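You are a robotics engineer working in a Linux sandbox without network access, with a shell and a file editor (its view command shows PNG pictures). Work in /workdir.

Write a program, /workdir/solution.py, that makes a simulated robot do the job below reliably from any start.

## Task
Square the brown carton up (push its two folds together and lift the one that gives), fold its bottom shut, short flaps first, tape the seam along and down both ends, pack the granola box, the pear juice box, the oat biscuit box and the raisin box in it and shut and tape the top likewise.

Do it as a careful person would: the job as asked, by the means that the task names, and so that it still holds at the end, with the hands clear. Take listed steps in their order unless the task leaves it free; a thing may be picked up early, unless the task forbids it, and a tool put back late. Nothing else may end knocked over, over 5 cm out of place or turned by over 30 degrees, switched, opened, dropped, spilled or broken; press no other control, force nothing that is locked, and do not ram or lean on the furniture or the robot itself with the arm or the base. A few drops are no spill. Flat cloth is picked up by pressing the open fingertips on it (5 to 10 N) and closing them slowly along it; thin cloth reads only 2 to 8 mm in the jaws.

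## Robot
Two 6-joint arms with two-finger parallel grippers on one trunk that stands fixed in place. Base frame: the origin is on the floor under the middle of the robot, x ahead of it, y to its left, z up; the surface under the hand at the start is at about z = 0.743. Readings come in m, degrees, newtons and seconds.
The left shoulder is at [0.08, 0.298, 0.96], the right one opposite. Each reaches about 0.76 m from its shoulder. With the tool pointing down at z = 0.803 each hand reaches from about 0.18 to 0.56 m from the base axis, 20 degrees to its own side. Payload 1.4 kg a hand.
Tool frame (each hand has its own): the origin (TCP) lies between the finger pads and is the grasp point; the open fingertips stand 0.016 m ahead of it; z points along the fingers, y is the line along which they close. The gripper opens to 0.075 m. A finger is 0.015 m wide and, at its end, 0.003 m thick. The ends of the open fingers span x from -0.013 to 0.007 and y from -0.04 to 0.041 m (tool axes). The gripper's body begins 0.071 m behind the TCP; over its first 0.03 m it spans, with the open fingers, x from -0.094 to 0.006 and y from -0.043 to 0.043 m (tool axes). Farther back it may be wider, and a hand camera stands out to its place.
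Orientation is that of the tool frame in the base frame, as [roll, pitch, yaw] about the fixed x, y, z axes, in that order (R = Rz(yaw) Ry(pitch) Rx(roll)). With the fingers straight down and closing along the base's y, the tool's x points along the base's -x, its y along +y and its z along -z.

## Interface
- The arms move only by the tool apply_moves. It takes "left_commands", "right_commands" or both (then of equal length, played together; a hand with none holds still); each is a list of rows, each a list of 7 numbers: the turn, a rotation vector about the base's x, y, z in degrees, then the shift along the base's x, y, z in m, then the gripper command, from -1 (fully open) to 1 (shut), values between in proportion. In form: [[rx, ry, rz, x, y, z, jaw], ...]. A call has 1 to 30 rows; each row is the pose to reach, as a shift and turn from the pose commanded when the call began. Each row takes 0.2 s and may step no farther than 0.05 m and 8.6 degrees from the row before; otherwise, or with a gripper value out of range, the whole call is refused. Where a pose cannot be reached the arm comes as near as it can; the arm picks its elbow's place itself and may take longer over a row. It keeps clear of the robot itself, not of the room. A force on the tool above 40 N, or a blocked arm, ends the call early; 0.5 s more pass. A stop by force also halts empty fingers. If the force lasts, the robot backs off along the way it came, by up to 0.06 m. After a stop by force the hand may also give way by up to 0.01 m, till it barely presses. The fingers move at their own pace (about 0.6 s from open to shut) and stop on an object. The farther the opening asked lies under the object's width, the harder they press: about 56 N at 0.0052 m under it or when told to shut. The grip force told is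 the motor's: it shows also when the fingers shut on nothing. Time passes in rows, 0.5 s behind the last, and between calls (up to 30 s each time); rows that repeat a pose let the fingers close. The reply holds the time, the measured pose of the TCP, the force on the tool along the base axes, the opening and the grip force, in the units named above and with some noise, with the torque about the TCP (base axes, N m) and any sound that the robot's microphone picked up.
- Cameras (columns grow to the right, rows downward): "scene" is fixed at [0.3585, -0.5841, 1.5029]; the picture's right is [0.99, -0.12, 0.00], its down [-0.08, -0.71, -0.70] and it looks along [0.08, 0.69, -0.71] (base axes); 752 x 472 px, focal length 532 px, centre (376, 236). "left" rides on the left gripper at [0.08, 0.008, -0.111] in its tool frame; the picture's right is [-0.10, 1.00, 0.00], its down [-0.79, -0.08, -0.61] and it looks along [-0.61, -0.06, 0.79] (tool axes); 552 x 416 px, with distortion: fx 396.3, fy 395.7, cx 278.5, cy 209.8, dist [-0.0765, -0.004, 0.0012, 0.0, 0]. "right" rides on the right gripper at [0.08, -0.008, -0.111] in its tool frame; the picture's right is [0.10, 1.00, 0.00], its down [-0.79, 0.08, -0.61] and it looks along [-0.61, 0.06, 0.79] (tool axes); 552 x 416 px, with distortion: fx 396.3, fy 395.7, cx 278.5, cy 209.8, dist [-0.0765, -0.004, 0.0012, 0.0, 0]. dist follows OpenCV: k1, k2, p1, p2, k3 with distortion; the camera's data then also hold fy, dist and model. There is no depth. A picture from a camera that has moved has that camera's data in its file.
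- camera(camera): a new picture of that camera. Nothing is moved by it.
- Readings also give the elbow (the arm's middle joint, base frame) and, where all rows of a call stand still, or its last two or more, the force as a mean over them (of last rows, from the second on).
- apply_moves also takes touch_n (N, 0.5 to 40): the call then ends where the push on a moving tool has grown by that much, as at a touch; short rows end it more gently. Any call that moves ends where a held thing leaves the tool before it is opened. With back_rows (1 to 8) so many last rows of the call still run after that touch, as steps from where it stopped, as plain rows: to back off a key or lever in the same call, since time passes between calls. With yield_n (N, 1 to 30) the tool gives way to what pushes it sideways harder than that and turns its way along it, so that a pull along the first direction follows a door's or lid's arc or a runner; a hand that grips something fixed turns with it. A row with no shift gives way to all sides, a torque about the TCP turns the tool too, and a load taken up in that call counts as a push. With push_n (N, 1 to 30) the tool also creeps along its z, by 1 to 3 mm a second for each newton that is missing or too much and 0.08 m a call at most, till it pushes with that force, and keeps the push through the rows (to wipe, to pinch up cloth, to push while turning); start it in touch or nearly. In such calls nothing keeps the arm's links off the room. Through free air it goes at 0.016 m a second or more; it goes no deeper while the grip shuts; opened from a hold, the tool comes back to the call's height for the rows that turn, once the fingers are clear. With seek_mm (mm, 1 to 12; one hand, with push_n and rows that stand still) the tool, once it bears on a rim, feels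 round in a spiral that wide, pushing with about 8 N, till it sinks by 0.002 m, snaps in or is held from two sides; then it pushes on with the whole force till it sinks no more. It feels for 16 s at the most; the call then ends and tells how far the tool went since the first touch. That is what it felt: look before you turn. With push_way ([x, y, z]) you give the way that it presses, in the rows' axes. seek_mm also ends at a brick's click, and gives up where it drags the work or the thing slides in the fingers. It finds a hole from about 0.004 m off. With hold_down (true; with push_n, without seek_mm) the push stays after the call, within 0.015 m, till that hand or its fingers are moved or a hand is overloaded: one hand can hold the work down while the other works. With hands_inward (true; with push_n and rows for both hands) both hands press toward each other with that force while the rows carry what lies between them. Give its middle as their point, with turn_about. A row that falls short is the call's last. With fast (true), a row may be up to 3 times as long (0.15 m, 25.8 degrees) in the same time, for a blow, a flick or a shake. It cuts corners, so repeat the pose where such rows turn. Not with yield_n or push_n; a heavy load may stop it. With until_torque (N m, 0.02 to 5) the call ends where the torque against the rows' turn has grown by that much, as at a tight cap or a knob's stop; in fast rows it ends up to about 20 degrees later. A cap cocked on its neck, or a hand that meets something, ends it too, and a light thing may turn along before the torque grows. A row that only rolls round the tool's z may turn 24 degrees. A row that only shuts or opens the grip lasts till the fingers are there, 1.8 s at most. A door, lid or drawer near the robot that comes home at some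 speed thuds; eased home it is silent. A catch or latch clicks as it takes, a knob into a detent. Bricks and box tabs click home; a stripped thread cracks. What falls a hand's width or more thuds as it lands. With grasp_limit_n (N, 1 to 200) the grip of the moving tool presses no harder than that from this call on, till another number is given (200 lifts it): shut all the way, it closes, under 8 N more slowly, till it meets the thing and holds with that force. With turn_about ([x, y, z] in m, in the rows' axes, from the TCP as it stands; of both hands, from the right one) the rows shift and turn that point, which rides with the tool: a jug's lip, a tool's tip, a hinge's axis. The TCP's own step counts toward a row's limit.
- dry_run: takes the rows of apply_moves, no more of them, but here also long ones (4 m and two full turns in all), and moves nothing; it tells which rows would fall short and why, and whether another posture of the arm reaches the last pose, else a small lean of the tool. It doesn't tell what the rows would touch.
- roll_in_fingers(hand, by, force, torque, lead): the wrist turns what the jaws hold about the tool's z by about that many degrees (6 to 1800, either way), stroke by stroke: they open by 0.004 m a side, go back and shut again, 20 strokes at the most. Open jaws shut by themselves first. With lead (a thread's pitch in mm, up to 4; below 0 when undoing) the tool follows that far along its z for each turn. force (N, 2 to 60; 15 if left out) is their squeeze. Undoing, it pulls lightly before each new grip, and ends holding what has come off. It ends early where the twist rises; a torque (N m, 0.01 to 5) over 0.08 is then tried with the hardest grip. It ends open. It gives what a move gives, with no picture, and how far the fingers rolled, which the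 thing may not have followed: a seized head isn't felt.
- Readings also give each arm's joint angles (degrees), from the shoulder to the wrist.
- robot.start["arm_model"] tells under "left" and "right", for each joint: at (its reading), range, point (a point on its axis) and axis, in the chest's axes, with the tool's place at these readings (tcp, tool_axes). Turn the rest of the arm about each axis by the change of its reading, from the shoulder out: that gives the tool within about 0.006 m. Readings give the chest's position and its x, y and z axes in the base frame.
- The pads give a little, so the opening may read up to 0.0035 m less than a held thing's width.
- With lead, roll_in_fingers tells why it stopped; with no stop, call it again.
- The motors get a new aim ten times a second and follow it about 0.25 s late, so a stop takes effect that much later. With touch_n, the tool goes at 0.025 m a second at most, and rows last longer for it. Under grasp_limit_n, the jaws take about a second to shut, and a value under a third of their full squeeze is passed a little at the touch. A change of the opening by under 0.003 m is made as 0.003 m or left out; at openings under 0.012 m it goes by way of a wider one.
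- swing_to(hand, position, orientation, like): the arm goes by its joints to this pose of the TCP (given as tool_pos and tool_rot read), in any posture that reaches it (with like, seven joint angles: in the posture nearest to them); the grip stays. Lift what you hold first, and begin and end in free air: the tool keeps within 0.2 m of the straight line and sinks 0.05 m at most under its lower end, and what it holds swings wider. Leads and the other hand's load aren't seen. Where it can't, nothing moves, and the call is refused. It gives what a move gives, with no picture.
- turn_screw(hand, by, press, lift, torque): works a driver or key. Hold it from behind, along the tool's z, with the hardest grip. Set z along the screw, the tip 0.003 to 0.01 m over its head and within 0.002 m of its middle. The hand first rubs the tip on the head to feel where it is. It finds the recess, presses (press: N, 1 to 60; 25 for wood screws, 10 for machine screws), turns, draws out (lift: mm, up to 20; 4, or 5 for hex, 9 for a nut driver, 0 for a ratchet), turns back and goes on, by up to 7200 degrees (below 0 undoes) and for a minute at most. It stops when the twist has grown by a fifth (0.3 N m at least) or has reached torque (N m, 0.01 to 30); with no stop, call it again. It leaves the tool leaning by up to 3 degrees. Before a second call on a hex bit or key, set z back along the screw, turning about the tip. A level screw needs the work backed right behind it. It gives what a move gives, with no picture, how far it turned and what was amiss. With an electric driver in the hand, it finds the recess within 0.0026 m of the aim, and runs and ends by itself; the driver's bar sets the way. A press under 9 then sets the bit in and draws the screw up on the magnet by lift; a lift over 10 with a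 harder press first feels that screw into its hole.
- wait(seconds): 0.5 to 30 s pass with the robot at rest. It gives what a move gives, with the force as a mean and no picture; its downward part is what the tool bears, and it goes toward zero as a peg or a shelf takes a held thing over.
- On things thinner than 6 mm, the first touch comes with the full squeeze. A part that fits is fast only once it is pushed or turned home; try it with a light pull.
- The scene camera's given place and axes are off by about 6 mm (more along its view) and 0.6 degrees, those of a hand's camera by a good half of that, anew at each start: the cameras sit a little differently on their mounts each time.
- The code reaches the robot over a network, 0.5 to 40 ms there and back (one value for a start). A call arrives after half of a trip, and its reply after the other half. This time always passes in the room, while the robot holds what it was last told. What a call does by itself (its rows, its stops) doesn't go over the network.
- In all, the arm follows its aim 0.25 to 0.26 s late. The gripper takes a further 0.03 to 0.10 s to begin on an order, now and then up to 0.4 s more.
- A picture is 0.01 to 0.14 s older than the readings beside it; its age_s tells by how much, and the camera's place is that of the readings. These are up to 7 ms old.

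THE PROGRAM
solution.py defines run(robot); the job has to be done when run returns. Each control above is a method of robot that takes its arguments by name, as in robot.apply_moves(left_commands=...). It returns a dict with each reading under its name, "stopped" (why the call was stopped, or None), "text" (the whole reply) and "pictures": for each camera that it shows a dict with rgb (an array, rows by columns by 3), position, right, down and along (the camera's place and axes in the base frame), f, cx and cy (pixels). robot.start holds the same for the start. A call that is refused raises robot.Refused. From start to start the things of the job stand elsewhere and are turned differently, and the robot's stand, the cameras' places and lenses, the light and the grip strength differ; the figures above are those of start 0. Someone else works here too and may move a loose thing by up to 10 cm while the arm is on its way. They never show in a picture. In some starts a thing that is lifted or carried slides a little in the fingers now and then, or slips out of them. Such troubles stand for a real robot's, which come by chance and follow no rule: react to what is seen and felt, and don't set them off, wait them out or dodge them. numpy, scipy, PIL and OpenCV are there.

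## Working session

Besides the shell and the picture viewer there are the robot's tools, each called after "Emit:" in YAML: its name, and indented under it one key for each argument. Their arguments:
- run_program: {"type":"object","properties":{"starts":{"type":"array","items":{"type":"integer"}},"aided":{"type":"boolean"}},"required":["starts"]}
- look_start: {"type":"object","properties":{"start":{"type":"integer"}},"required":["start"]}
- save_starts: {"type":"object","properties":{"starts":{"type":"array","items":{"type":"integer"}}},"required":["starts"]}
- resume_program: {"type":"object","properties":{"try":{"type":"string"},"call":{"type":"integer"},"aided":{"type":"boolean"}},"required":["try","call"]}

Start 0 reads:
time_s: 0.0
left_tool_pos: [0.2867, 0.2713, 1.0152]
left_tool_rot: [-179.9, 0.1, 179.8]
left_wrist_force: [-0.2, -0.5, 0.0]
left_torque: [-0.02, 0.04, -0.04]
left_opening: 0.075
left_grip_force: 0.1
left_joint angles: [6.0, 0.3, 0.0, 96.2, 83.4, 89.9, 5.8]
left_elbow: [0.0809, 0.2978, 1.2239]
right_tool_pos: [0.2695, -0.021, 0.9594]
right_tool_rot: [179.4, -0.3, -179.3]
right_wrist_force: [-1.6, -0.1, -0.4]
right_torque: [-0.02, 0.01, 0.01]
right_opening: 0.075
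right_grip_force: 0.1
right_joint angles: [47.5, 23.3, 0.0, 81.1, 75.4, 89.4, 46.8]
right_elbow: [0.1439, -0.2079, 1.2021]
chest position: [0.0001, 0.0002, 0.96]
chest axes: [[1.0, 0.0003, 0.0], [-0.0003, 1.0, 0.0], [0.0, 0.0, 1.0]]
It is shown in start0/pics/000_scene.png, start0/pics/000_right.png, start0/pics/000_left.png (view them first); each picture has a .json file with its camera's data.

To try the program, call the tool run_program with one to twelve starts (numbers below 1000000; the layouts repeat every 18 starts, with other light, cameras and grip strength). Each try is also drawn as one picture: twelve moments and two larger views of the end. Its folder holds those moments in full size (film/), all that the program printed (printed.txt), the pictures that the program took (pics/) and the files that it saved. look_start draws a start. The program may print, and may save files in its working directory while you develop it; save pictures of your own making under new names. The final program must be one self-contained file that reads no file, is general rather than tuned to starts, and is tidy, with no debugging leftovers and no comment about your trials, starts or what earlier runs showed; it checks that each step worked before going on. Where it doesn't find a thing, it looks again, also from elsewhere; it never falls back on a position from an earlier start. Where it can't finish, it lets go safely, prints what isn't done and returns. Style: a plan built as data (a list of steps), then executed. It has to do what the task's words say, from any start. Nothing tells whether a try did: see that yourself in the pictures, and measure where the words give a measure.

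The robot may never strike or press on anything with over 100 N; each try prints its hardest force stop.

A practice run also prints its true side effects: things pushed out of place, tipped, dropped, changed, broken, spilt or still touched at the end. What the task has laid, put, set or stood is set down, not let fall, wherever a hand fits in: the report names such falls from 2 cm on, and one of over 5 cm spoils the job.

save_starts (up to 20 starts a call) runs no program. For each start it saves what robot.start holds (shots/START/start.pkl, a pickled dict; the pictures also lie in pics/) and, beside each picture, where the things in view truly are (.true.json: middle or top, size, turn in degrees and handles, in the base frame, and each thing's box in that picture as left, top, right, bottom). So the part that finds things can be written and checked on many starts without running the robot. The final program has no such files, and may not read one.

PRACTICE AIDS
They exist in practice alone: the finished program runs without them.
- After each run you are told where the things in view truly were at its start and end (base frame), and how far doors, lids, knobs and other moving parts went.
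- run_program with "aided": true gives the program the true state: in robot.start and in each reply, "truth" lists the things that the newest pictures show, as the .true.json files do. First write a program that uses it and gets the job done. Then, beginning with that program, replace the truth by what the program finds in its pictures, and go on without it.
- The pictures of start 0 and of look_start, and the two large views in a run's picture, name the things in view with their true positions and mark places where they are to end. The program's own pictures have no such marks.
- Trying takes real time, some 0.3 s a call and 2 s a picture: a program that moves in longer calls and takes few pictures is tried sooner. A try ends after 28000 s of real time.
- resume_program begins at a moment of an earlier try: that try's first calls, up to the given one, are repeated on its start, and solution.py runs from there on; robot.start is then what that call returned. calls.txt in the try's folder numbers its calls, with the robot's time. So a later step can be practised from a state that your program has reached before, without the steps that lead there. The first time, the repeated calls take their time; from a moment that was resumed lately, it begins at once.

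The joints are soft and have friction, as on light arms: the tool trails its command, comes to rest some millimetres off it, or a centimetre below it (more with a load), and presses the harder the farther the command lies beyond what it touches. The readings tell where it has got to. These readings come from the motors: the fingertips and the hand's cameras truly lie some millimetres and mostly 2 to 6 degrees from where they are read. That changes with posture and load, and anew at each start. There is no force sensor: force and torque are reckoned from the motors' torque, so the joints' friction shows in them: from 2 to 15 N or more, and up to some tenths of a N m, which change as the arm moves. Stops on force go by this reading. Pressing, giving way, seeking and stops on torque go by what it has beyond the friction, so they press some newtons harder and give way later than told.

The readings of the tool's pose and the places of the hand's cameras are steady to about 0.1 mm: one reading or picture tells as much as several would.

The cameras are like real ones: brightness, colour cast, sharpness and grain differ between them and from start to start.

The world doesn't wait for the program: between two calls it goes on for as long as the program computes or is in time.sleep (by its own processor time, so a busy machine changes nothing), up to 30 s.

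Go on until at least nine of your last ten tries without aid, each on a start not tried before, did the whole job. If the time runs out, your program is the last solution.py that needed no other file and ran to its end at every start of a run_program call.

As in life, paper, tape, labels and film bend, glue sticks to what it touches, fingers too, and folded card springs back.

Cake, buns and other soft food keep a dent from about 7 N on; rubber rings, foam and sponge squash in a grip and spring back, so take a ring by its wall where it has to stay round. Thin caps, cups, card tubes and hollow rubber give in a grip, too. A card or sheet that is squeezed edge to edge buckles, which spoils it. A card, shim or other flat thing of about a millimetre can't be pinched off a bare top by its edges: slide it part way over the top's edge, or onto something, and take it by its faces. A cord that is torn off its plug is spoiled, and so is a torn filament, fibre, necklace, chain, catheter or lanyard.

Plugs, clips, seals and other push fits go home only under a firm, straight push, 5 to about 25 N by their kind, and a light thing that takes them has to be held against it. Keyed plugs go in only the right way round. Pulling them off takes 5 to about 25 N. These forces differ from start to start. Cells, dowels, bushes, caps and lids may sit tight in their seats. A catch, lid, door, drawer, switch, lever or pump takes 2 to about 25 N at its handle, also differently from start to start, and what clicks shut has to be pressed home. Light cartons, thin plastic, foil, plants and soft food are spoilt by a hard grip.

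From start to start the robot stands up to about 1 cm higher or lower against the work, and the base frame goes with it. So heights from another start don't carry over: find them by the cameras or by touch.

```bash
cd /workdir; ls -laR . | head -50; for f in start0/pics/*.json; do echo $f; cat $f; echo; done; nproc; free -g; python3 -V
```

```text
.:
total 16
drwxr-xr-x  4 agent agent 4096 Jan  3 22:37 .
drwxr-xr-x 22 root  root  4096 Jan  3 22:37 ..
drwxr-xr-x  2 agent agent 4096 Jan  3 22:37 pics
drwxr-xr-x  3 agent agent 4096 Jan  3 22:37 start0

./pics:
total 8
drwxr-xr-x 2 agent agent 4096 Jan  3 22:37 .
drwxr-xr-x 4 agent agent 4096 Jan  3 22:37 ..

./start0:
total 12
drwxr-xr-x 3 agent agent 4096 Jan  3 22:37 .
drwxr-xr-x 4 agent agent 4096 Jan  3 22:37 ..
drwxr-xr-x 2 agent agent 4096 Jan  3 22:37 pics

./start0/pics:
total 1200
drwxr-xr-x 2 agent agent   4096 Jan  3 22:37 .
drwxr-xr-x 3 agent agent   4096 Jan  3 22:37 ..
-rw-r--r-- 1 agent agent    272 Jan  1  1970 000_left.json
-rw-r--r-- 1 agent agent 338909 Jan  1  1970 000_left.png
-rw-r--r-- 1 agent agent    272 Jan  1  1970 000_right.json
-rw-r--r-- 1 agent agent 303981 Jan  1  1970 000_right.png
-rw-r--r-- 1 agent agent    198 Jan  1  1970 000_scene.json
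-rw-r--r-- 1 agent agent 558926 Jan  1  1970 000_scene.png
start0/pics/000_left.json
{"position": [0.2058, 0.2803, 1.1259], "right": [0.1012, 0.9949, -0.0014], "down": [0.7859, -0.0791, 0.6133], "along": [0.61, -0.0632, -0.7899], "f": 396.3, "cx": 278.5, "cy": 209.8, "fy": 395.7, "dist": [-0.0765, -0.004, 0.0012, 0.0, 0], "model": "radial", "age_s": 0.02}
start0/pics/000_right.json
{"position": [0.1897, -0.0306, 1.0707], "right": [-0.11, 0.9938, 0.0108], "down": [0.7895, 0.0808, 0.6084], "along": [0.6037, 0.0754, -0.7936], "f": 396.3, "cx": 278.5, "cy": 209.8, "fy": 395.7, "dist": [-0.0765, -0.004, 0.0012, 0.0, 0], "model": "radial", "age_s": 0.047}
start0/pics/000_scene.json
{"position": [0.3585, -0.5841, 1.5029], "right": [0.993, -0.1185, 0.0], "down": [-0.0846, -0.7093, -0.6998], "along": [0.0829, 0.6949, -0.7143], "f": 532.0, "cx": 376.0, "cy": 236.0, "age_s": 0.072}
2
               total        used        free      shared  buff/cache   available
Mem:               3           0           3           0           0           3
Swap:              0           0           0
Python 3.13.15
```

View /workdir/start0/pics/000_scene.png

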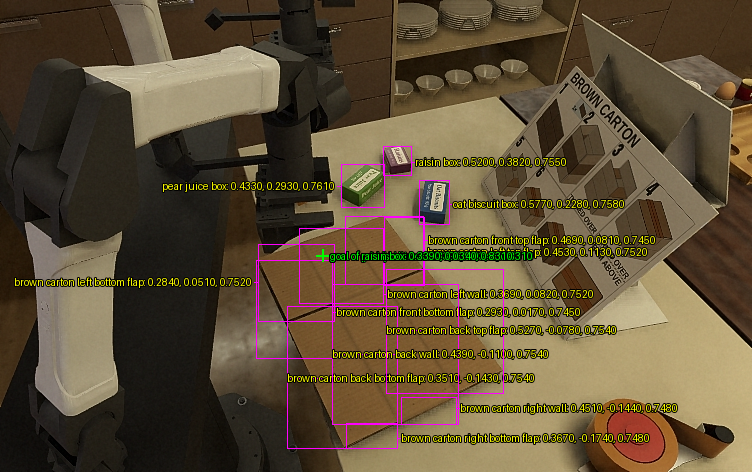

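View /workdir/start0/pics/000_right.png

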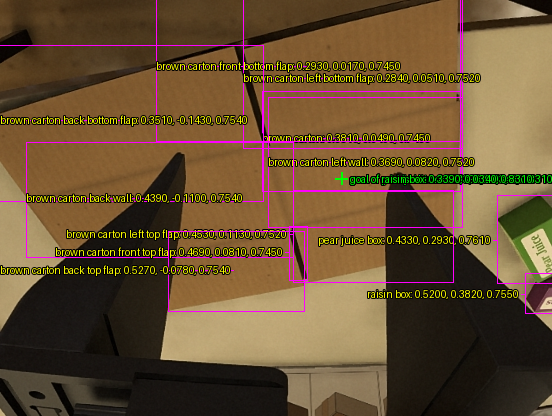

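View /workdir/start0/pics/000_left.png

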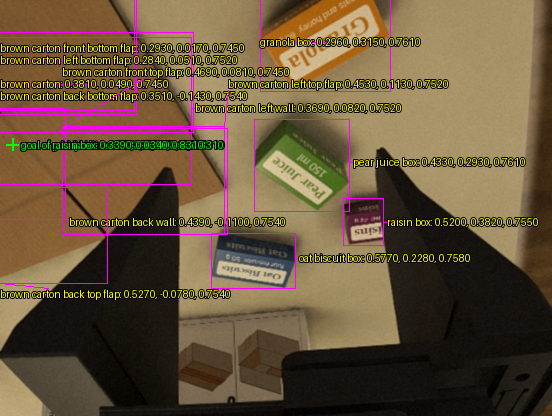

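Emit:
save_starts:
  starts: [0,1,2,3,4,5,6,7,8,9,10,11,12,13,14,15,16,17]

```text
shots/0: start.pkl, pics/000_scene.true.json, pics/000_right.true.json, pics/000_left.true.json
shots/1: start.pkl, pics/000_scene.true.json, pics/000_right.true.json, pics/000_left.true.json
shots/2: start.pkl, pics/000_scene.true.json, pics/000_right.true.json, pics/000_left.true.json
shots/3: start.pkl, pics/000_scene.true.json, pics/000_right.true.json, pics/000_left.true.json
shots/4: start.pkl, pics/000_scene.true.json, pics/000_right.true.json, pics/000_left.true.json
shots/5: start.pkl, pics/000_scene.true.json, pics/000_right.true.json, pics/000_left.true.json
shots/6: start.pkl, pics/000_scene.true.json, pics/000_right.true.json, pics/000_left.true.json
shots/7: start.pkl, pics/000_scene.true.json, pics/000_right.true.json, pics/000_left.true.json
shots/8: start.pkl, pics/000_scene.true.json, pics/000_right.true.json, pics/000_left.true.json
shots/9: start.pkl, pics/000_scene.true.json, pics/000_right.true.json, pics/000_left.true.json
shots/10: start.pkl, pics/000_scene.true.json, pics/000_right.true.json, pics/000_left.true.json
shots/11: start.pkl, pics/000_scene.true.json, pics/000_right.true.json, pics/000_left.true.json
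shots/12: start.pkl, pics/000_scene.true.json, pics/000_right.true.json, pics/000_left.true.json
shots/13: start.pkl, pics/000_scene.true.json, pics/000_right.true.json, pics/000_left.true.json
shots/14: start.pkl, pics/000_scene.true.json, pics/000_right.true.json, pics/000_left.true.json
shots/15: start.pkl, pics/000_scene.true.json, pics/000_right.true.json, pics/000_left.true.json
shots/16: start.pkl, pics/000_scene.true.json, pics/000_right.true.json, pics/000_left.true.json
shots/17: start.pkl, pics/000_scene.true.json, pics/000_right.true.json, pics/000_left.true.json
```

```bash
cd /workdir; ls shots/0 shots/0/pics; cat shots/0/pics/000_scene.true.json; echo; python3 -c "
import pickle
d=pickle.load(open('shots/0/start.pkl','rb'))
for k,v in d.items():
    if k=='pictures':
        for c,p in v.items(): print(c,{a:(b if a!='rgb' else b.shape) for a,b in p.items()})
    else: print(k,v)
"; pip list 2>/dev/null
```

```text
shots/0:
pics
start.pkl

shots/0/pics:
000_left.json
000_left.png
000_left.true.json
000_right.json
000_right.png
000_right.true.json
000_scene.json
000_scene.png
000_scene.true.json
{"time_s": 0.0, "things": [{"name": "brown carton", "centre": [0.381, 0.049, 0.745], "size": [0.24, 0.101, 0.004], "yaw": -70.0, "tilt": 0, "foot_top_z": [0.743, 0.746]}, {"name": "granola box", "centre": [0.296, 0.315, 0.761], "size": [0.095, 0.055, 0.036], "yaw": -62.0, "tilt": 0, "foot_top_z": [0.743, 0.779]}, {"name": "brown carton inside", "top": [0.339, 0.034, 0.831], "size": [0.228, 0.158], "yaw": -70.0}, {"name": "pear juice box", "centre": [0.433, 0.293, 0.761], "size": [0.09, 0.05, 0.036], "yaw": -133.0, "tilt": 0, "foot_top_z": [0.743, 0.779], "box": [341, 164, 384, 207]}, {"name": "oat biscuit box", "centre": [0.577, 0.228, 0.758], "size": [0.1, 0.052,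 0.03], "yaw": -107.0, "tilt": 0, "foot_top_z": [0.743, 0.773], "box": [419, 180, 449, 224]}, {"name": "raisin box", "centre": [0.52, 0.382, 0.755], "size": [0.07, 0.048, 0.024], "yaw": -83.0, "tilt": 0, "foot_top_z": [0.743, 0.767], "box": [383, 146, 411, 175]}, {"name": "brown carton front bottom flap", "centre": [0.293, 0.017, 0.745], "handles": [[0.247, 0.041, 0.745]], "moves": "turns", "axis": [-0.34, 0.94, 0.0], "pivot": [0.333, 0.032, 0.745], "now": 0.0, "shut_open": [90.0, 0.0], "box": [256, 260, 332, 358]}, {"name": "brown carton left bottom flap", "centre": [0.284, 0.051, 0.752], "handles": [[0.261, 0.014, 0.752]], "moves": "turns", "axis": [0.34, -0.94, 0.03], "pivot": [0.325, 0.066, 0.752], "now": 0.0, "shut_open": [90.0, 0.0], "box": [258, 244, 334, 321]}, {"name": "brown carton left wall", "centre": [0.369, 0.082, 0.752], "moves": "turns", "axis": [-0.94, -0.34, 0.0], "pivot": [0.398, 0.002, 0.753], "now": 2.0, "shut_open": [90.0, 0.0], "box": [299, 228, 383, 303]}, {"name": "brown carton back bottom flap", "centre": [0.351, -0.143, 0.754], "handles": [[0.332, -0.191, 0.754]], "moves": "turns", "axis": [0.34, -0.94, 0.0], "pivot": [0.392, -0.128, 0.754], "now": 0.0, "shut_open": [90.0, 0.0], "box": [287, 306, 397, 448]}, {"name": "brown carton right bottom flap", "centre": [0.367, -0.174, 0.748], "handles": [[0.325, -0.161, 0.747]], "moves": "turns", "axis": [-0.34, 0.94, -0.03], "pivot": [0.407, -0.159, 0.748], "now": -0.0, "shut_open": [90.0, 0.0], "box": [346, 423, 397, 448]}, {"name": "brown carton back wall", "centre": [0.439, -0.11, 0.754], "moves": "turns", "axis": [-0.94, -0.34, 0.0], "pivot": [0.481, -0.223, 0.753], "now": 178.0, "shut_open": [90.0, 0.0], "box": [332, 284, 458, 424]}, {"name": "brown carton right wall", "centre": [0.451, -0.144, 0.748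], "moves": "turns", "axis": [-0.94, -0.34, 0.0], "pivot": [0.422, -0.064, 0.746], "now": 2.0, "shut_open": [90.0, 0.0], "box": [401, 397, 456, 424]}, {"name": "brown carton left top flap", "centre": [0.453, 0.113, 0.752], "handles": [[0.486, 0.125, 0.752]], "moves": "turns", "axis": [-0.34, 0.94, -0.03], "pivot": [0.413, 0.098, 0.752], "now": 0.0, "shut_open": [90.0, 0.0], "box": [345, 216, 423, 284]}, {"name": "brown carton front top flap", "centre": [0.469, 0.081, 0.745], "handles": [[0.502, 0.093, 0.745]], "moves": "turns", "axis": [0.34, -0.94, 0.0], "pivot": [0.428, 0.067, 0.745], "now": 0.0, "shut_open": [90.0, 0.0], "box": [384, 217, 424, 285]}, {"name": "brown carton back top flap", "centre": [0.527, -0.078, 0.754], "handles": [[0.56, -0.066, 0.754]], "moves": "turns", "axis": [-0.34, 0.94, 0.0], "pivot": [0.487, -0.093, 0.754], "now": 0.0, "shut_open": [90.0, 0.0], "box": [386, 269, 503, 393]}]}
stopped None
text time_s: 0.0
left_tool_pos: [0.2867, 0.2713, 1.0152]
left_tool_rot: [-179.9, 0.1, 179.8]
left_wrist_force: [-0.2, -0.5, 0.0]
left_torque: [-0.02, 0.04, -0.04]
left_opening: 0.075
left_grip_force: 0.1
left_joint angles: [6.0, 0.3, 0.0, 96.2, 83.4, 89.9, 5.8]
left_elbow: [0.0809, 0.2978, 1.2239]
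right_tool_pos: [0.2695, -0.021, 0.9594]
right_tool_rot: [179.4, -0.3, -179.3]
right_wrist_force: [-1.6, -0.1, -0.4]
right_torque: [-0.02, 0.01, 0.01]
right_opening: 0.075
right_grip_force: 0.1
right_joint angles: [47.5, 23.3, 0.0, 81.1, 75.4, 89.4, 46.8]
right_elbow: [0.1439, -0.2079, 1.2021]
chest position: [0.0001, 0.0002, 0.96]
chest axes: [[1.0, 0.0003, 0.0], [-0.0003, 1.0, 0.0], [0.0, 0.0, 1.0]]
time_s 0.0
left_tool_pos [0.2867, 0.2713, 1.0152]
left_tool_rot [-179.9, 0.1, 179.8]
left_wrist_force [-0.2, -0.5, 0.0]
left_torque [-0.02, 0.04, -0.04]
left_opening 0.075
left_grip_force 0.1
left_joint angles [6.0, 0.3, 0.0, 96.2, 83.4, 89.9, 5.8]
left_elbow [0.0809, 0.2978, 1.2239]
right_tool_pos [0.2695, -0.021, 0.9594]
right_tool_rot [179.4, -0.3, -179.3]
right_wrist_force [-1.6, -0.1, -0.4]
right_torque [-0.02, 0.01, 0.01]
right_opening 0.075
right_grip_force 0.1
right_joint angles [47.5, 23.3, 0.0, 81.1, 75.4, 89.4, 46.8]
right_elbow [0.1439, -0.2079, 1.2021]
chest position [0.0001, 0.0002, 0.96]
chest axes [[1.0, 0.0003, 0.0], [-0.0003, 1.0, 0.0], [0.0, 0.0, 1.0]]
scene {'position': array([ 0.3585, -0.5841,  1.5029]), 'right': array([ 0.993 , -0.1185,  0.    ]), 'down': array([-0.0846, -0.7093, -0.6998]), 'along': array([ 0.0829,  0.6949, -0.7143]), 'f': 532.0, 'cx': 376.0, 'cy': 236.0, 'age_s': 0.072, 'rgb': (472, 752, 3)}
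right {'position': array([ 0.1897, -0.0306,  1.0707]), 'right': array([-0.11  ,  0.9938,  0.0108]), 'down': array([0.7895, 0.0808, 0.6084]), 'along': array([ 0.6037,  0.0754, -0.7936]), 'f': 396.3, 'cx': 278.5, 'cy': 209.8, 'fy': 395.7, 'dist': array([-0.0765, -0.004 ,  0.0012,  0.    ,  0.    ]), 'model': 'radial', 'age_s': 0.047, 'rgb': (416, 552, 3)}
left {'position': array([0.2058, 0.2803, 1.1259]), 'right': array([ 0.1012,  0.9949, -0.0014]), 'down': array([ 0.7859, -0.0791,  0.6133]), 'along': array([ 0.61  , -0.0632, -0.7899]), 'f': 396.3, 'cx': 278.5, 'cy': 209.8, 'fy': 395.7, 'dist': array([-0.0765, -0.004 ,  0.0012,  0.    ,  0.    ]), 'model': 'radial', 'age_s': 0.02, 'rgb': (416, 552, 3)}
arm_model {'left': {'at': [6.02, 0.35, 0.0, 96.19, 83.36, 89.87, 5.81], 'range': [[-148.0, 173.0], [-88.0, 118.0], [0.0, 0.0], [2.0, 175.0], [-88.0, 88.0], [2.0, 178.0], [-118.0, 118.0]], 'point': [[0.06, 0.3, -0.0409], [0.0799, 0.2979, 0.0], [0.0799, 0.2979, 0.0], [0.0815, 0.2977, 0.264], [0.3304, 0.2715, 0.2957], [0.3698, 0.2674, 0.2218], [0.3305, 0.2714, 0.1864]], 'axis': [[0.0, 0.0, -1.0], [0.1048, 0.9945, 0.0], [0.0, 0.0, 0.0], [0.1048, 0.9945, 0.0], [0.1048, 0.9945, 0.0], [0.9945, -0.1048, 0.0018], [-0.0015, 0.0025, 1.0]], 'slides': [False, False, False, False, False, False, False], 'tcp': [0.2867, 0.2712, 0.0553], 'tool_axes': [[-1.0, 0.0037, -0.0015], [0.0037, 1.0, -0.0025], [0.0015, -0.0025, -1.0]]}, 'right': {'at': [47.53, 23.32, 0.0, 81.14, 75.37, 89.37, 46.81], 'range': [[-148.0, 173.0], [-88.0, 118.0], [0.0, 0.0], [2.0, 175.0], [-88.0, 88.0], [2.0, 178.0], [-118.0, 118.0]], 'point': [[0.06, -0.3, -0.0409], [0.0735, -0.2852, 0.0], [0.0735, -0.2852, 0.0], [0.1441, -0.2081, 0.2424], [0.3144, -0.0221, 0.2394], [0.3412, 0.0072, 0.1655], [0.3143, -0.0216, 0.1301]], 'axis':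 [[0.0, 0.0, 1.0], [-0.7376, 0.6752, 0.0], [0.0, 0.0, 0.0], [-0.7376, 0.6752, 0.0], [-0.7376, 0.6752, 0.0], [-0.6752, -0.7376, -0.003], [-0.006, 0.0096, -0.9999]], 'slides': [False, False, False, False, False, False, False], 'tcp': [0.2695, -0.0209, -0.0007], 'tool_axes': [[-0.9999, -0.0126, 0.0059], [-0.0126, 0.9999, 0.0097], [-0.006, 0.0096, -0.9999]]}}
```

View /workdir/shots/0/pics/000_scene.png

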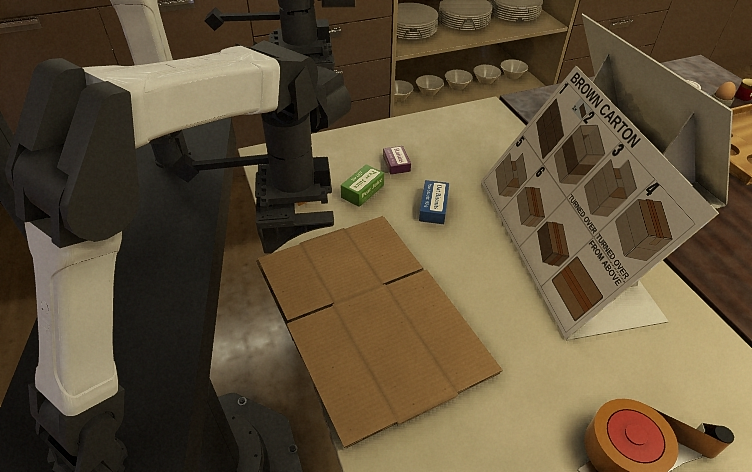

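```bash
cd /workdir; mkdir -p v; cat > mont.py <<'E'
import sys
from PIL import Image, ImageDraw
def mont(files, out, cols=3, scale=1.0):
    ims=[Image.open(f).convert('RGB') for f in files]
    w=int(max(i.width for i in ims)*scale); h=int(max(i.height for i in ims)*scale)
    rows=(len(ims)+cols-1)//cols
    M=Image.new('RGB',(w*cols,h*rows))
    for k,i in enumerate(ims):
        j=i.resize((int(i.width*scale),int(i.height*scale)),Image.LANCZOS)
        ImageDraw.Draw(j).text((3,3),'/'.join(files[k].split('/')[-3:]),fill=(255,255,0))
        M.paste(j,((k%cols)*w,(k//cols)*h))
    M.save(out)
if __name__=='__main__':
    mont(sys.argv[4:],sys.argv[1],int(sys.argv[2]),float(sys.argv[3]))
E
python3 mont.py v/a.png 3 0.85 shots/{0,1,2,3,4,5,6,7,8}/pics/000_scene.png;python3 mont.py v/b.png 3 0.85 shots/{9,10,11,12,13,14,15,16,17}/pics/000_scene.png
python3 - <<'E'
import json
for s in range(18):
    T={}
    for c in ['scene','left','right']:
        for t in json.load(open(f'shots/{s}/pics/000_{c}.true.json'))['things']: T[t['name']]=t
    print(s)
    for n,t in T.items():
        if 'flap' in n or 'wall' in n: continue
        print('  ',{k:v for k,v in t.items() if k!='box'})
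E
python3 -c "import mujoco" ; python3 -c "import matplotlib"; python3 -c "import cv2,scipy,numpy;print(cv2.__version__,scipy.__version__,numpy.__version__)"; which gcc g++ cc
```

```text
0
   {'name': 'brown carton', 'centre': [0.381, 0.049, 0.745], 'size': [0.24, 0.101, 0.004], 'yaw': -70.0, 'tilt': 0, 'foot_top_z': [0.743, 0.746]}
   {'name': 'granola box', 'centre': [0.296, 0.315, 0.761], 'size': [0.095, 0.055, 0.036], 'yaw': -62.0, 'tilt': 0, 'foot_top_z': [0.743, 0.779]}
   {'name': 'brown carton inside', 'top': [0.339, 0.034, 0.831], 'size': [0.228, 0.158], 'yaw': -70.0}
   {'name': 'pear juice box', 'centre': [0.433, 0.293, 0.761], 'size': [0.09, 0.05, 0.036], 'yaw': -133.0, 'tilt': 0, 'foot_top_z': [0.743, 0.779]}
   {'name': 'oat biscuit box', 'centre': [0.577, 0.228, 0.758], 'size': [0.1, 0.052, 0.03], 'yaw': -107.0, 'tilt': 0, 'foot_top_z': [0.743, 0.773]}
   {'name': 'raisin box', 'centre': [0.52, 0.382, 0.755], 'size': [0.07, 0.048, 0.024], 'yaw': -83.0, 'tilt': 0, 'foot_top_z': [0.743, 0.767]}
1
   {'name': 'brown carton', 'centre': [0.518, -0.112, 0.748], 'size': [0.24, 0.101, 0.004], 'yaw': -124.0, 'tilt': 0, 'foot_top_z': [0.746, 0.75]}
   {'name': 'granola box', 'centre': [0.382, 0.074, 0.764], 'size': [0.095, 0.055, 0.036], 'yaw': 20.0, 'tilt': 0, 'foot_top_z': [0.746, 0.782]}
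   {'name': 'brown carton inside', 'top': [0.481, -0.087, 0.835], 'size': [0.228, 0.158], 'yaw': -124.0}
   {'name': 'pear juice box', 'centre': [0.448, 0.277, 0.764], 'size': [0.09, 0.05, 0.036], 'yaw': 77.0, 'tilt': 0, 'foot_top_z': [0.746, 0.782]}
   {'name': 'oat biscuit box', 'centre': [0.602, 0.085, 0.761], 'size': [0.1, 0.052, 0.03], 'yaw': 1.0, 'tilt': 0, 'foot_top_z': [0.746, 0.776]}
   {'name': 'raisin box', 'centre': [0.626, 0.318, 0.758], 'size': [0.07, 0.048, 0.024], 'yaw': 176.0, 'tilt': 0, 'foot_top_z': [0.746, 0.77]}
2
   {'name': 'brown carton', 'centre': [0.471, -0.153, 0.732], 'size': [0.24, 0.101, 0.004], 'yaw': -104.0, 'tilt': 0, 'foot_top_z': [0.73, 0.734]}
   {'name': 'granola box', 'centre': [0.475, 0.088, 0.748], 'size': [0.095, 0.055, 0.036], 'yaw': 45.0, 'tilt': 0, 'foot_top_z': [0.73, 0.766]}
   {'name': 'brown carton inside', 'top': [0.428, -0.142, 0.819], 'size': [0.228, 0.158], 'yaw': -104.0}
   {'name': 'pear juice box', 'centre': [0.465, 0.225, 0.748], 'size': [0.09, 0.05, 0.036], 'yaw': -29.0, 'tilt': 0, 'foot_top_z': [0.73, 0.766]}
   {'name': 'oat biscuit box', 'centre': [0.628, 0.03, 0.745], 'size': [0.1, 0.052, 0.03], 'yaw': 21.0, 'tilt': 0, 'foot_top_z': [0.73, 0.76]}
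   {'name': 'raisin box', 'centre': [0.616, 0.145, 0.742], 'size': [0.07, 0.048, 0.024], 'yaw': 98.0, 'tilt': 0, 'foot_top_z': [0.73, 0.754]}
3
   {'name': 'brown carton', 'centre': [0.467, -0.284, 0.746], 'size': [0.24, 0.101, 0.004], 'yaw': -100.0, 'tilt': 0, 'foot_top_z': [0.744, 0.747]}
   {'name': 'granola box', 'centre': [0.412, -0.008, 0.762], 'size': [0.095, 0.055, 0.036], 'yaw': 172.0, 'tilt': 0, 'foot_top_z': [0.744, 0.78]}
   {'name': 'brown carton inside', 'top': [0.423, -0.276, 0.832], 'size': [0.228, 0.158], 'yaw': -100.0}
   {'name': 'pear juice box', 'centre': [0.474, 0.119, 0.762], 'size': [0.09, 0.05, 0.036], 'yaw': -103.0, 'tilt': 0, 'foot_top_z': [0.744, 0.78]}
   {'name': 'oat biscuit box', 'centre': [0.646, -0.093, 0.759], 'size': [0.1, 0.052, 0.03], 'yaw': 170.0, 'tilt': 0, 'foot_top_z': [0.744, 0.774]}
   {'name': 'raisin box', 'centre': [0.539, -0.097, 0.756], 'size': [0.07, 0.048, 0.024], 'yaw': -91.0, 'tilt': 0, 'foot_top_z': [0.744, 0.768]}
4
   {'name': 'granola box', 'centre': [0.441, -0.017, 0.75], 'size': [0.095, 0.055, 0.036], 'yaw': -67.0, 'tilt': 0, 'foot_top_z': [0.732, 0.768]}
   {'name': 'brown carton inside', 'top': [0.462, -0.29, 0.82], 'size': [0.228, 0.158], 'yaw': -80.0}
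   {'name': 'pear juice box', 'centre': [0.522, 0.103, 0.75], 'size': [0.09, 0.05, 0.036], 'yaw': -131.0, 'tilt': 0, 'foot_top_z': [0.732, 0.768]}
   {'name': 'oat biscuit box', 'centre': [0.594, -0.067, 0.747], 'size': [0.1, 0.052, 0.03], 'yaw': 130.0, 'tilt': 0, 'foot_top_z': [0.732, 0.762]}
   {'name': 'raisin box', 'centre': [0.649, 0.049, 0.744], 'size': [0.07, 0.048, 0.024], 'yaw': -95.0, 'tilt': 0, 'foot_top_z': [0.732, 0.756]}
5
   {'name': 'granola box', 'centre': [0.386, 0.098, 0.763], 'size': [0.095, 0.055, 0.036], 'yaw': -99.0, 'tilt': 0, 'foot_top_z': [0.745, 0.781]}
   {'name': 'brown carton inside', 'top': [0.349, -0.082, 0.834], 'size': [0.228, 0.158], 'yaw': -101.0}
   {'name': 'pear juice box', 'centre': [0.446, 0.242, 0.763], 'size': [0.09, 0.05, 0.036], 'yaw': 100.0, 'tilt': 0, 'foot_top_z': [0.745, 0.781]}
   {'name': 'oat biscuit box', 'centre': [0.621, 0.114, 0.76], 'size': [0.1, 0.052, 0.03], 'yaw': -109.0, 'tilt': 0, 'foot_top_z': [0.745, 0.775]}
   {'name': 'raisin box', 'centre': [0.544, 0.251, 0.757], 'size': [0.07, 0.048, 0.024], 'yaw': 103.0, 'tilt': 0, 'foot_top_z': [0.745, 0.769]}
6
   {'name': 'brown carton', 'centre': [0.402, -0.086, 0.74], 'size': [0.24, 0.101, 0.004], 'yaw': -83.0, 'tilt': 0, 'foot_top_z': [0.738, 0.742]}
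   {'name': 'granola box', 'centre': [0.474, 0.134, 0.756], 'size': [0.095, 0.055, 0.036], 'yaw': 169.0, 'tilt': 0, 'foot_top_z': [0.738, 0.774]}
   {'name': 'brown carton inside', 'top': [0.358, -0.092, 0.827], 'size': [0.228, 0.158], 'yaw': -83.0}
   {'name': 'pear juice box', 'centre': [0.35, 0.105, 0.756], 'size': [0.09, 0.05, 0.036], 'yaw': 166.0, 'tilt': 0, 'foot_top_z': [0.738, 0.774]}
   {'name': 'oat biscuit box', 'centre': [0.487, 0.322, 0.753], 'size': [0.1, 0.052, 0.03], 'yaw': -23.0, 'tilt': 0, 'foot_top_z': [0.738, 0.768]}
   {'name': 'raisin box', 'centre': [0.331, 0.196, 0.75], 'size': [0.07, 0.048, 0.024], 'yaw': 13.0, 'tilt': 0, 'foot_top_z': [0.738, 0.762]}
7
   {'name': 'brown carton', 'centre': [0.422, 0.107, 0.733], 'size': [0.24, 0.101, 0.004], 'yaw': -27.0, 'tilt': 0, 'foot_top_z': [0.731, 0.735]}
   {'name': 'granola box', 'centre': [0.271, 0.372, 0.749], 'size': [0.095, 0.055, 0.036], 'yaw': -155.0, 'tilt': 0, 'foot_top_z': [0.731, 0.767]}
   {'name': 'brown carton inside', 'top': [0.402, 0.067, 0.82], 'size': [0.228, 0.158], 'yaw': -27.0}
   {'name': 'pear juice box', 'centre': [0.173, 0.437, 0.749], 'size': [0.09, 0.05, 0.036], 'yaw': 97.0, 'tilt': 0, 'foot_top_z': [0.731, 0.767]}
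   {'name': 'oat biscuit box', 'centre': [0.397, 0.466, 0.746], 'size': [0.1, 0.052, 0.03], 'yaw': 75.0, 'tilt': 0, 'foot_top_z': [0.731, 0.761]}
   {'name': 'raisin box', 'centre': [0.477, 0.576, 0.743], 'size': [0.07, 0.048, 0.024], 'yaw': -147.0, 'tilt': 0, 'foot_top_z': [0.731, 0.755]}
8
   {'name': 'brown carton', 'centre': [0.52, -0.119, 0.739], 'size': [0.24, 0.101, 0.004], 'yaw': -95.0, 'tilt': 0, 'foot_top_z': [0.737, 0.74]}
   {'name': 'granola box', 'centre': [0.469, 0.092, 0.755], 'size': [0.095, 0.055, 0.036], 'yaw': -4.0, 'tilt': 0, 'foot_top_z': [0.737, 0.773]}
   {'name': 'brown carton inside', 'top': [0.475, -0.114, 0.825], 'size': [0.228, 0.158], 'yaw': -95.0}
   {'name': 'pear juice box', 'centre': [0.456, 0.198, 0.755], 'size': [0.09, 0.05, 0.036], 'yaw': 29.0, 'tilt': 0, 'foot_top_z': [0.737, 0.773]}
   {'name': 'oat biscuit box', 'centre': [0.599, 0.143, 0.752], 'size': [0.1, 0.052, 0.03], 'yaw': -136.0, 'tilt': 0, 'foot_top_z': [0.737, 0.767]}
   {'name': 'raisin box', 'centre': [0.708, 0.174, 0.749], 'size': [0.07, 0.048, 0.024], 'yaw': 159.0, 'tilt': 0, 'foot_top_z': [0.737, 0.761]}
9
   {'name': 'brown carton', 'centre': [0.365, -0.075, 0.733], 'size': [0.24, 0.101, 0.004], 'yaw': 9.0, 'tilt': 0, 'foot_top_z': [0.731, 0.734]}
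   {'name': 'granola box', 'centre': [0.4, 0.212, 0.749], 'size': [0.095, 0.055, 0.036], 'yaw': 151.0, 'tilt': 0, 'foot_top_z': [0.731, 0.767]}
   {'name': 'brown carton inside', 'top': [0.371, -0.119, 0.819], 'size': [0.228, 0.158], 'yaw': 9.0}
   {'name': 'pear juice box', 'centre': [0.235, 0.341, 0.749], 'size': [0.09, 0.05, 0.036], 'yaw': -132.0, 'tilt': 0, 'foot_top_z': [0.731, 0.767]}
   {'name': 'oat biscuit box', 'centre': [0.328, 0.377, 0.746], 'size': [0.1, 0.052, 0.03], 'yaw': 97.0, 'tilt': 0, 'foot_top_z': [0.731, 0.761]}
   {'name': 'raisin box', 'centre': [0.472, 0.366, 0.743], 'size': [0.07, 0.048, 0.024], 'yaw': -48.0, 'tilt': 0, 'foot_top_z': [0.731, 0.755]}
10
   {'name': 'brown carton', 'centre': [0.364, -0.276, 0.737], 'size': [0.24, 0.101, 0.004], 'yaw': -94.0, 'tilt': 0, 'foot_top_z': [0.735, 0.738]}
   {'name': 'granola box', 'centre': [0.351, -0.088, 0.753], 'size': [0.095, 0.055, 0.036], 'yaw': 98.0, 'tilt': 0, 'foot_top_z': [0.735, 0.771]}
   {'name': 'brown carton inside', 'top': [0.32, -0.273, 0.823], 'size': [0.228, 0.158], 'yaw': -94.0}
   {'name': 'pear juice box', 'centre': [0.283, 0.075, 0.753], 'size': [0.09, 0.05, 0.036], 'yaw': -99.0, 'tilt': 0, 'foot_top_z': [0.735, 0.771]}
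   {'name': 'oat biscuit box', 'centre': [0.392, 0.126, 0.75], 'size': [0.1, 0.052, 0.03], 'yaw': 177.0, 'tilt': 0, 'foot_top_z': [0.735, 0.765]}
   {'name': 'raisin box', 'centre': [0.532, 0.096, 0.747], 'size': [0.07, 0.048, 0.024], 'yaw': -110.0, 'tilt': 0, 'foot_top_z': [0.735, 0.759]}
11
   {'name': 'brown carton', 'centre': [0.353, -0.126, 0.75], 'size': [0.24, 0.101, 0.004], 'yaw': -149.0, 'tilt': 0, 'foot_top_z': [0.749, 0.752]}
   {'name': 'granola box', 'centre': [0.69, 0.018, 0.767], 'size': [0.095, 0.055, 0.036], 'yaw': 14.0, 'tilt': 0, 'foot_top_z': [0.749, 0.785]}
   {'name': 'brown carton inside', 'top': [0.33, -0.088, 0.837], 'size': [0.228, 0.158], 'yaw': -149.0}
   {'name': 'pear juice box', 'centre': [0.363, 0.12, 0.767], 'size': [0.09, 0.05, 0.036], 'yaw': -122.0, 'tilt': 0, 'foot_top_z': [0.749, 0.785]}
   {'name': 'oat biscuit box', 'centre': [0.633, -0.071, 0.764], 'size': [0.1, 0.052, 0.03], 'yaw': -38.0, 'tilt': 0, 'foot_top_z': [0.749, 0.779]}
   {'name': 'raisin box', 'centre': [0.49, 0.172, 0.761], 'size': [0.07, 0.048, 0.024], 'yaw': -73.0, 'tilt': 0, 'foot_top_z': [0.749, 0.773]}
   {'name': 'leaflet', 'centre': [0.538, -0.353, 0.881], 'size': [0.42, 0.193, 0.265], 'yaw': -135.0, 'tilt': 0, 'foot_top_z': [0.749, 1.014]}
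12
   {'name': 'brown carton', 'centre': [0.495, -0.036, 0.748], 'size': [0.24, 0.101, 0.004], 'yaw': -62.0, 'tilt': 0, 'foot_top_z': [0.746, 0.75]}
   {'name': 'granola box', 'centre': [0.345, 0.218, 0.764], 'size': [0.095, 0.055, 0.036], 'yaw': -9.0, 'tilt': 0, 'foot_top_z': [0.746, 0.782]}
   {'name': 'brown carton inside', 'top': [0.456, -0.058, 0.835], 'size': [0.228, 0.158], 'yaw': -62.0}
   {'name': 'pear juice box', 'centre': [0.446, 0.39, 0.764], 'size': [0.09, 0.05, 0.036], 'yaw': 91.0, 'tilt': 0, 'foot_top_z': [0.746, 0.782]}
   {'name': 'oat biscuit box', 'centre': [0.566, 0.263, 0.761], 'size': [0.1, 0.052, 0.03], 'yaw': -65.0, 'tilt': 0, 'foot_top_z': [0.746, 0.776]}
   {'name': 'raisin box', 'centre': [0.481, 0.158, 0.758], 'size': [0.07, 0.048, 0.024], 'yaw': 22.0, 'tilt': 0, 'foot_top_z': [0.746, 0.77]}
13
   {'name': 'granola box', 'centre': [0.317, 0.078, 0.748], 'size': [0.095, 0.055, 0.036], 'yaw': 130.0, 'tilt': 0, 'foot_top_z': [0.73, 0.766]}
   {'name': 'brown carton inside', 'top': [0.448, -0.156, 0.819], 'size': [0.228, 0.158], 'yaw': -110.0}
   {'name': 'pear juice box', 'centre': [0.561, 0.255, 0.748], 'size': [0.09, 0.05, 0.036], 'yaw': -98.0, 'tilt': 0, 'foot_top_z': [0.73, 0.766]}
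   {'name': 'oat biscuit box', 'centre': [0.454, 0.033, 0.745], 'size': [0.1, 0.052, 0.03], 'yaw': -169.0, 'tilt': 0, 'foot_top_z': [0.73, 0.76]}
   {'name': 'raisin box', 'centre': [0.366, 0.197, 0.742], 'size': [0.07, 0.048, 0.024], 'yaw': 85.0, 'tilt': 0, 'foot_top_z': [0.73, 0.754]}
14
   {'name': 'brown carton', 'centre': [0.406, -0.132, 0.732], 'size': [0.24, 0.101, 0.004], 'yaw': -104.0, 'tilt': 0, 'foot_top_z': [0.731, 0.734]}
   {'name': 'granola box', 'centre': [0.365, 0.134, 0.749], 'size': [0.095, 0.055, 0.036], 'yaw': 25.0, 'tilt': 0, 'foot_top_z': [0.731, 0.767]}
   {'name': 'brown carton inside', 'top': [0.362, -0.121, 0.819], 'size': [0.228, 0.158], 'yaw': -104.0}
   {'name': 'pear juice box', 'centre': [0.308, 0.313, 0.749], 'size': [0.09, 0.05, 0.036], 'yaw': 147.0, 'tilt': 0, 'foot_top_z': [0.731, 0.767]}
   {'name': 'oat biscuit box', 'centre': [0.606, 0.206, 0.746], 'size': [0.1, 0.052, 0.03], 'yaw': 83.0, 'tilt': 0, 'foot_top_z': [0.731, 0.761]}
   {'name': 'raisin box', 'centre': [0.521, 0.278, 0.743], 'size': [0.07, 0.048, 0.024], 'yaw': 93.0, 'tilt': 0, 'foot_top_z': [0.731, 0.755]}
15
   {'name': 'brown carton', 'centre': [0.414, -0.29, 0.748], 'size': [0.24, 0.101, 0.004], 'yaw': -107.0, 'tilt': 0, 'foot_top_z': [0.746, 0.75]}
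   {'name': 'granola box', 'centre': [0.372, 0.104, 0.764], 'size': [0.095, 0.055, 0.036], 'yaw': -128.0, 'tilt': 0, 'foot_top_z': [0.746, 0.782]}
   {'name': 'brown carton inside', 'top': [0.372, -0.277, 0.835], 'size': [0.228, 0.158], 'yaw': -107.0}
   {'name': 'pear juice box', 'centre': [0.508, 0.049, 0.764], 'size': [0.09, 0.05, 0.036], 'yaw': -3.0, 'tilt': 0, 'foot_top_z': [0.746, 0.782]}
   {'name': 'oat biscuit box', 'centre': [0.449, -0.043, 0.761], 'size': [0.1, 0.052, 0.03], 'yaw': 84.0, 'tilt': 0, 'foot_top_z': [0.746, 0.776]}
   {'name': 'raisin box', 'centre': [0.619, 0.014, 0.758], 'size': [0.07, 0.048, 0.024], 'yaw': -147.0, 'tilt': 0, 'foot_top_z': [0.746, 0.77]}
16
   {'name': 'brown carton', 'centre': [0.392, -0.254, 0.737], 'size': [0.24, 0.101, 0.004], 'yaw': -106.0, 'tilt': 0, 'foot_top_z': [0.735, 0.739]}
   {'name': 'granola box', 'centre': [0.434, -0.025, 0.753], 'size': [0.095, 0.055, 0.036], 'yaw': -29.0, 'tilt': 0, 'foot_top_z': [0.735, 0.771]}
   {'name': 'brown carton inside', 'top': [0.349, -0.242, 0.824], 'size': [0.228, 0.158], 'yaw': -106.0}
   {'name': 'pear juice box', 'centre': [0.485, 0.136, 0.753], 'size': [0.09, 0.05, 0.036], 'yaw': 18.0, 'tilt': 0, 'foot_top_z': [0.735, 0.771]}
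   {'name': 'oat biscuit box', 'centre': [0.655, 0.053, 0.75], 'size': [0.1, 0.052, 0.03], 'yaw': -11.0, 'tilt': 0, 'foot_top_z': [0.735, 0.765]}
   {'name': 'raisin box', 'centre': [0.586, -0.114, 0.747], 'size': [0.07, 0.048, 0.024], 'yaw': 112.0, 'tilt': 0, 'foot_top_z': [0.735, 0.759]}
17
   {'name': 'brown carton', 'centre': [0.449, -0.088, 0.733], 'size': [0.24, 0.101, 0.004], 'yaw': -69.0, 'tilt': 0, 'foot_top_z': [0.732, 0.735]}
   {'name': 'granola box', 'centre': [0.242, 0.072, 0.75], 'size': [0.095, 0.055, 0.036], 'yaw': -106.0, 'tilt': 0, 'foot_top_z': [0.732, 0.768]}
   {'name': 'brown carton inside', 'top': [0.408, -0.104, 0.82], 'size': [0.228, 0.158], 'yaw': -69.0}
   {'name': 'pear juice box', 'centre': [0.348, 0.309, 0.75], 'size': [0.09, 0.05, 0.036], 'yaw': -173.0, 'tilt': 0, 'foot_top_z': [0.732, 0.768]}
   {'name': 'oat biscuit box', 'centre': [0.485, 0.124, 0.747], 'size': [0.1, 0.052, 0.03], 'yaw': 19.0, 'tilt': 0, 'foot_top_z': [0.732, 0.762]}
   {'name': 'raisin box', 'centre': [0.484, 0.244, 0.744], 'size': [0.07, 0.048, 0.024], 'yaw': -112.0, 'tilt': 0, 'foot_top_z': [0.732, 0.756]}
4.12.0 1.16.1 2.3.5Traceback (most recent call last):
  File "<string>", line 1, in <module>
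    import matplotlib
ModuleNotFoundError: No module named 'matplotlib'
which: no gcc in (/usr/local/sbin:/usr/local/bin:/usr/sbin:/usr/bin:/sbin:/bin)
which: no g++ in (/usr/local/sbin:/usr/local/bin:/usr/sbin:/usr/bin:/sbin:/bin)
which: no cc in (/usr/local/sbin:/usr/local/bin:/usr/sbin:/usr/bin:/sbin:/bin)
```

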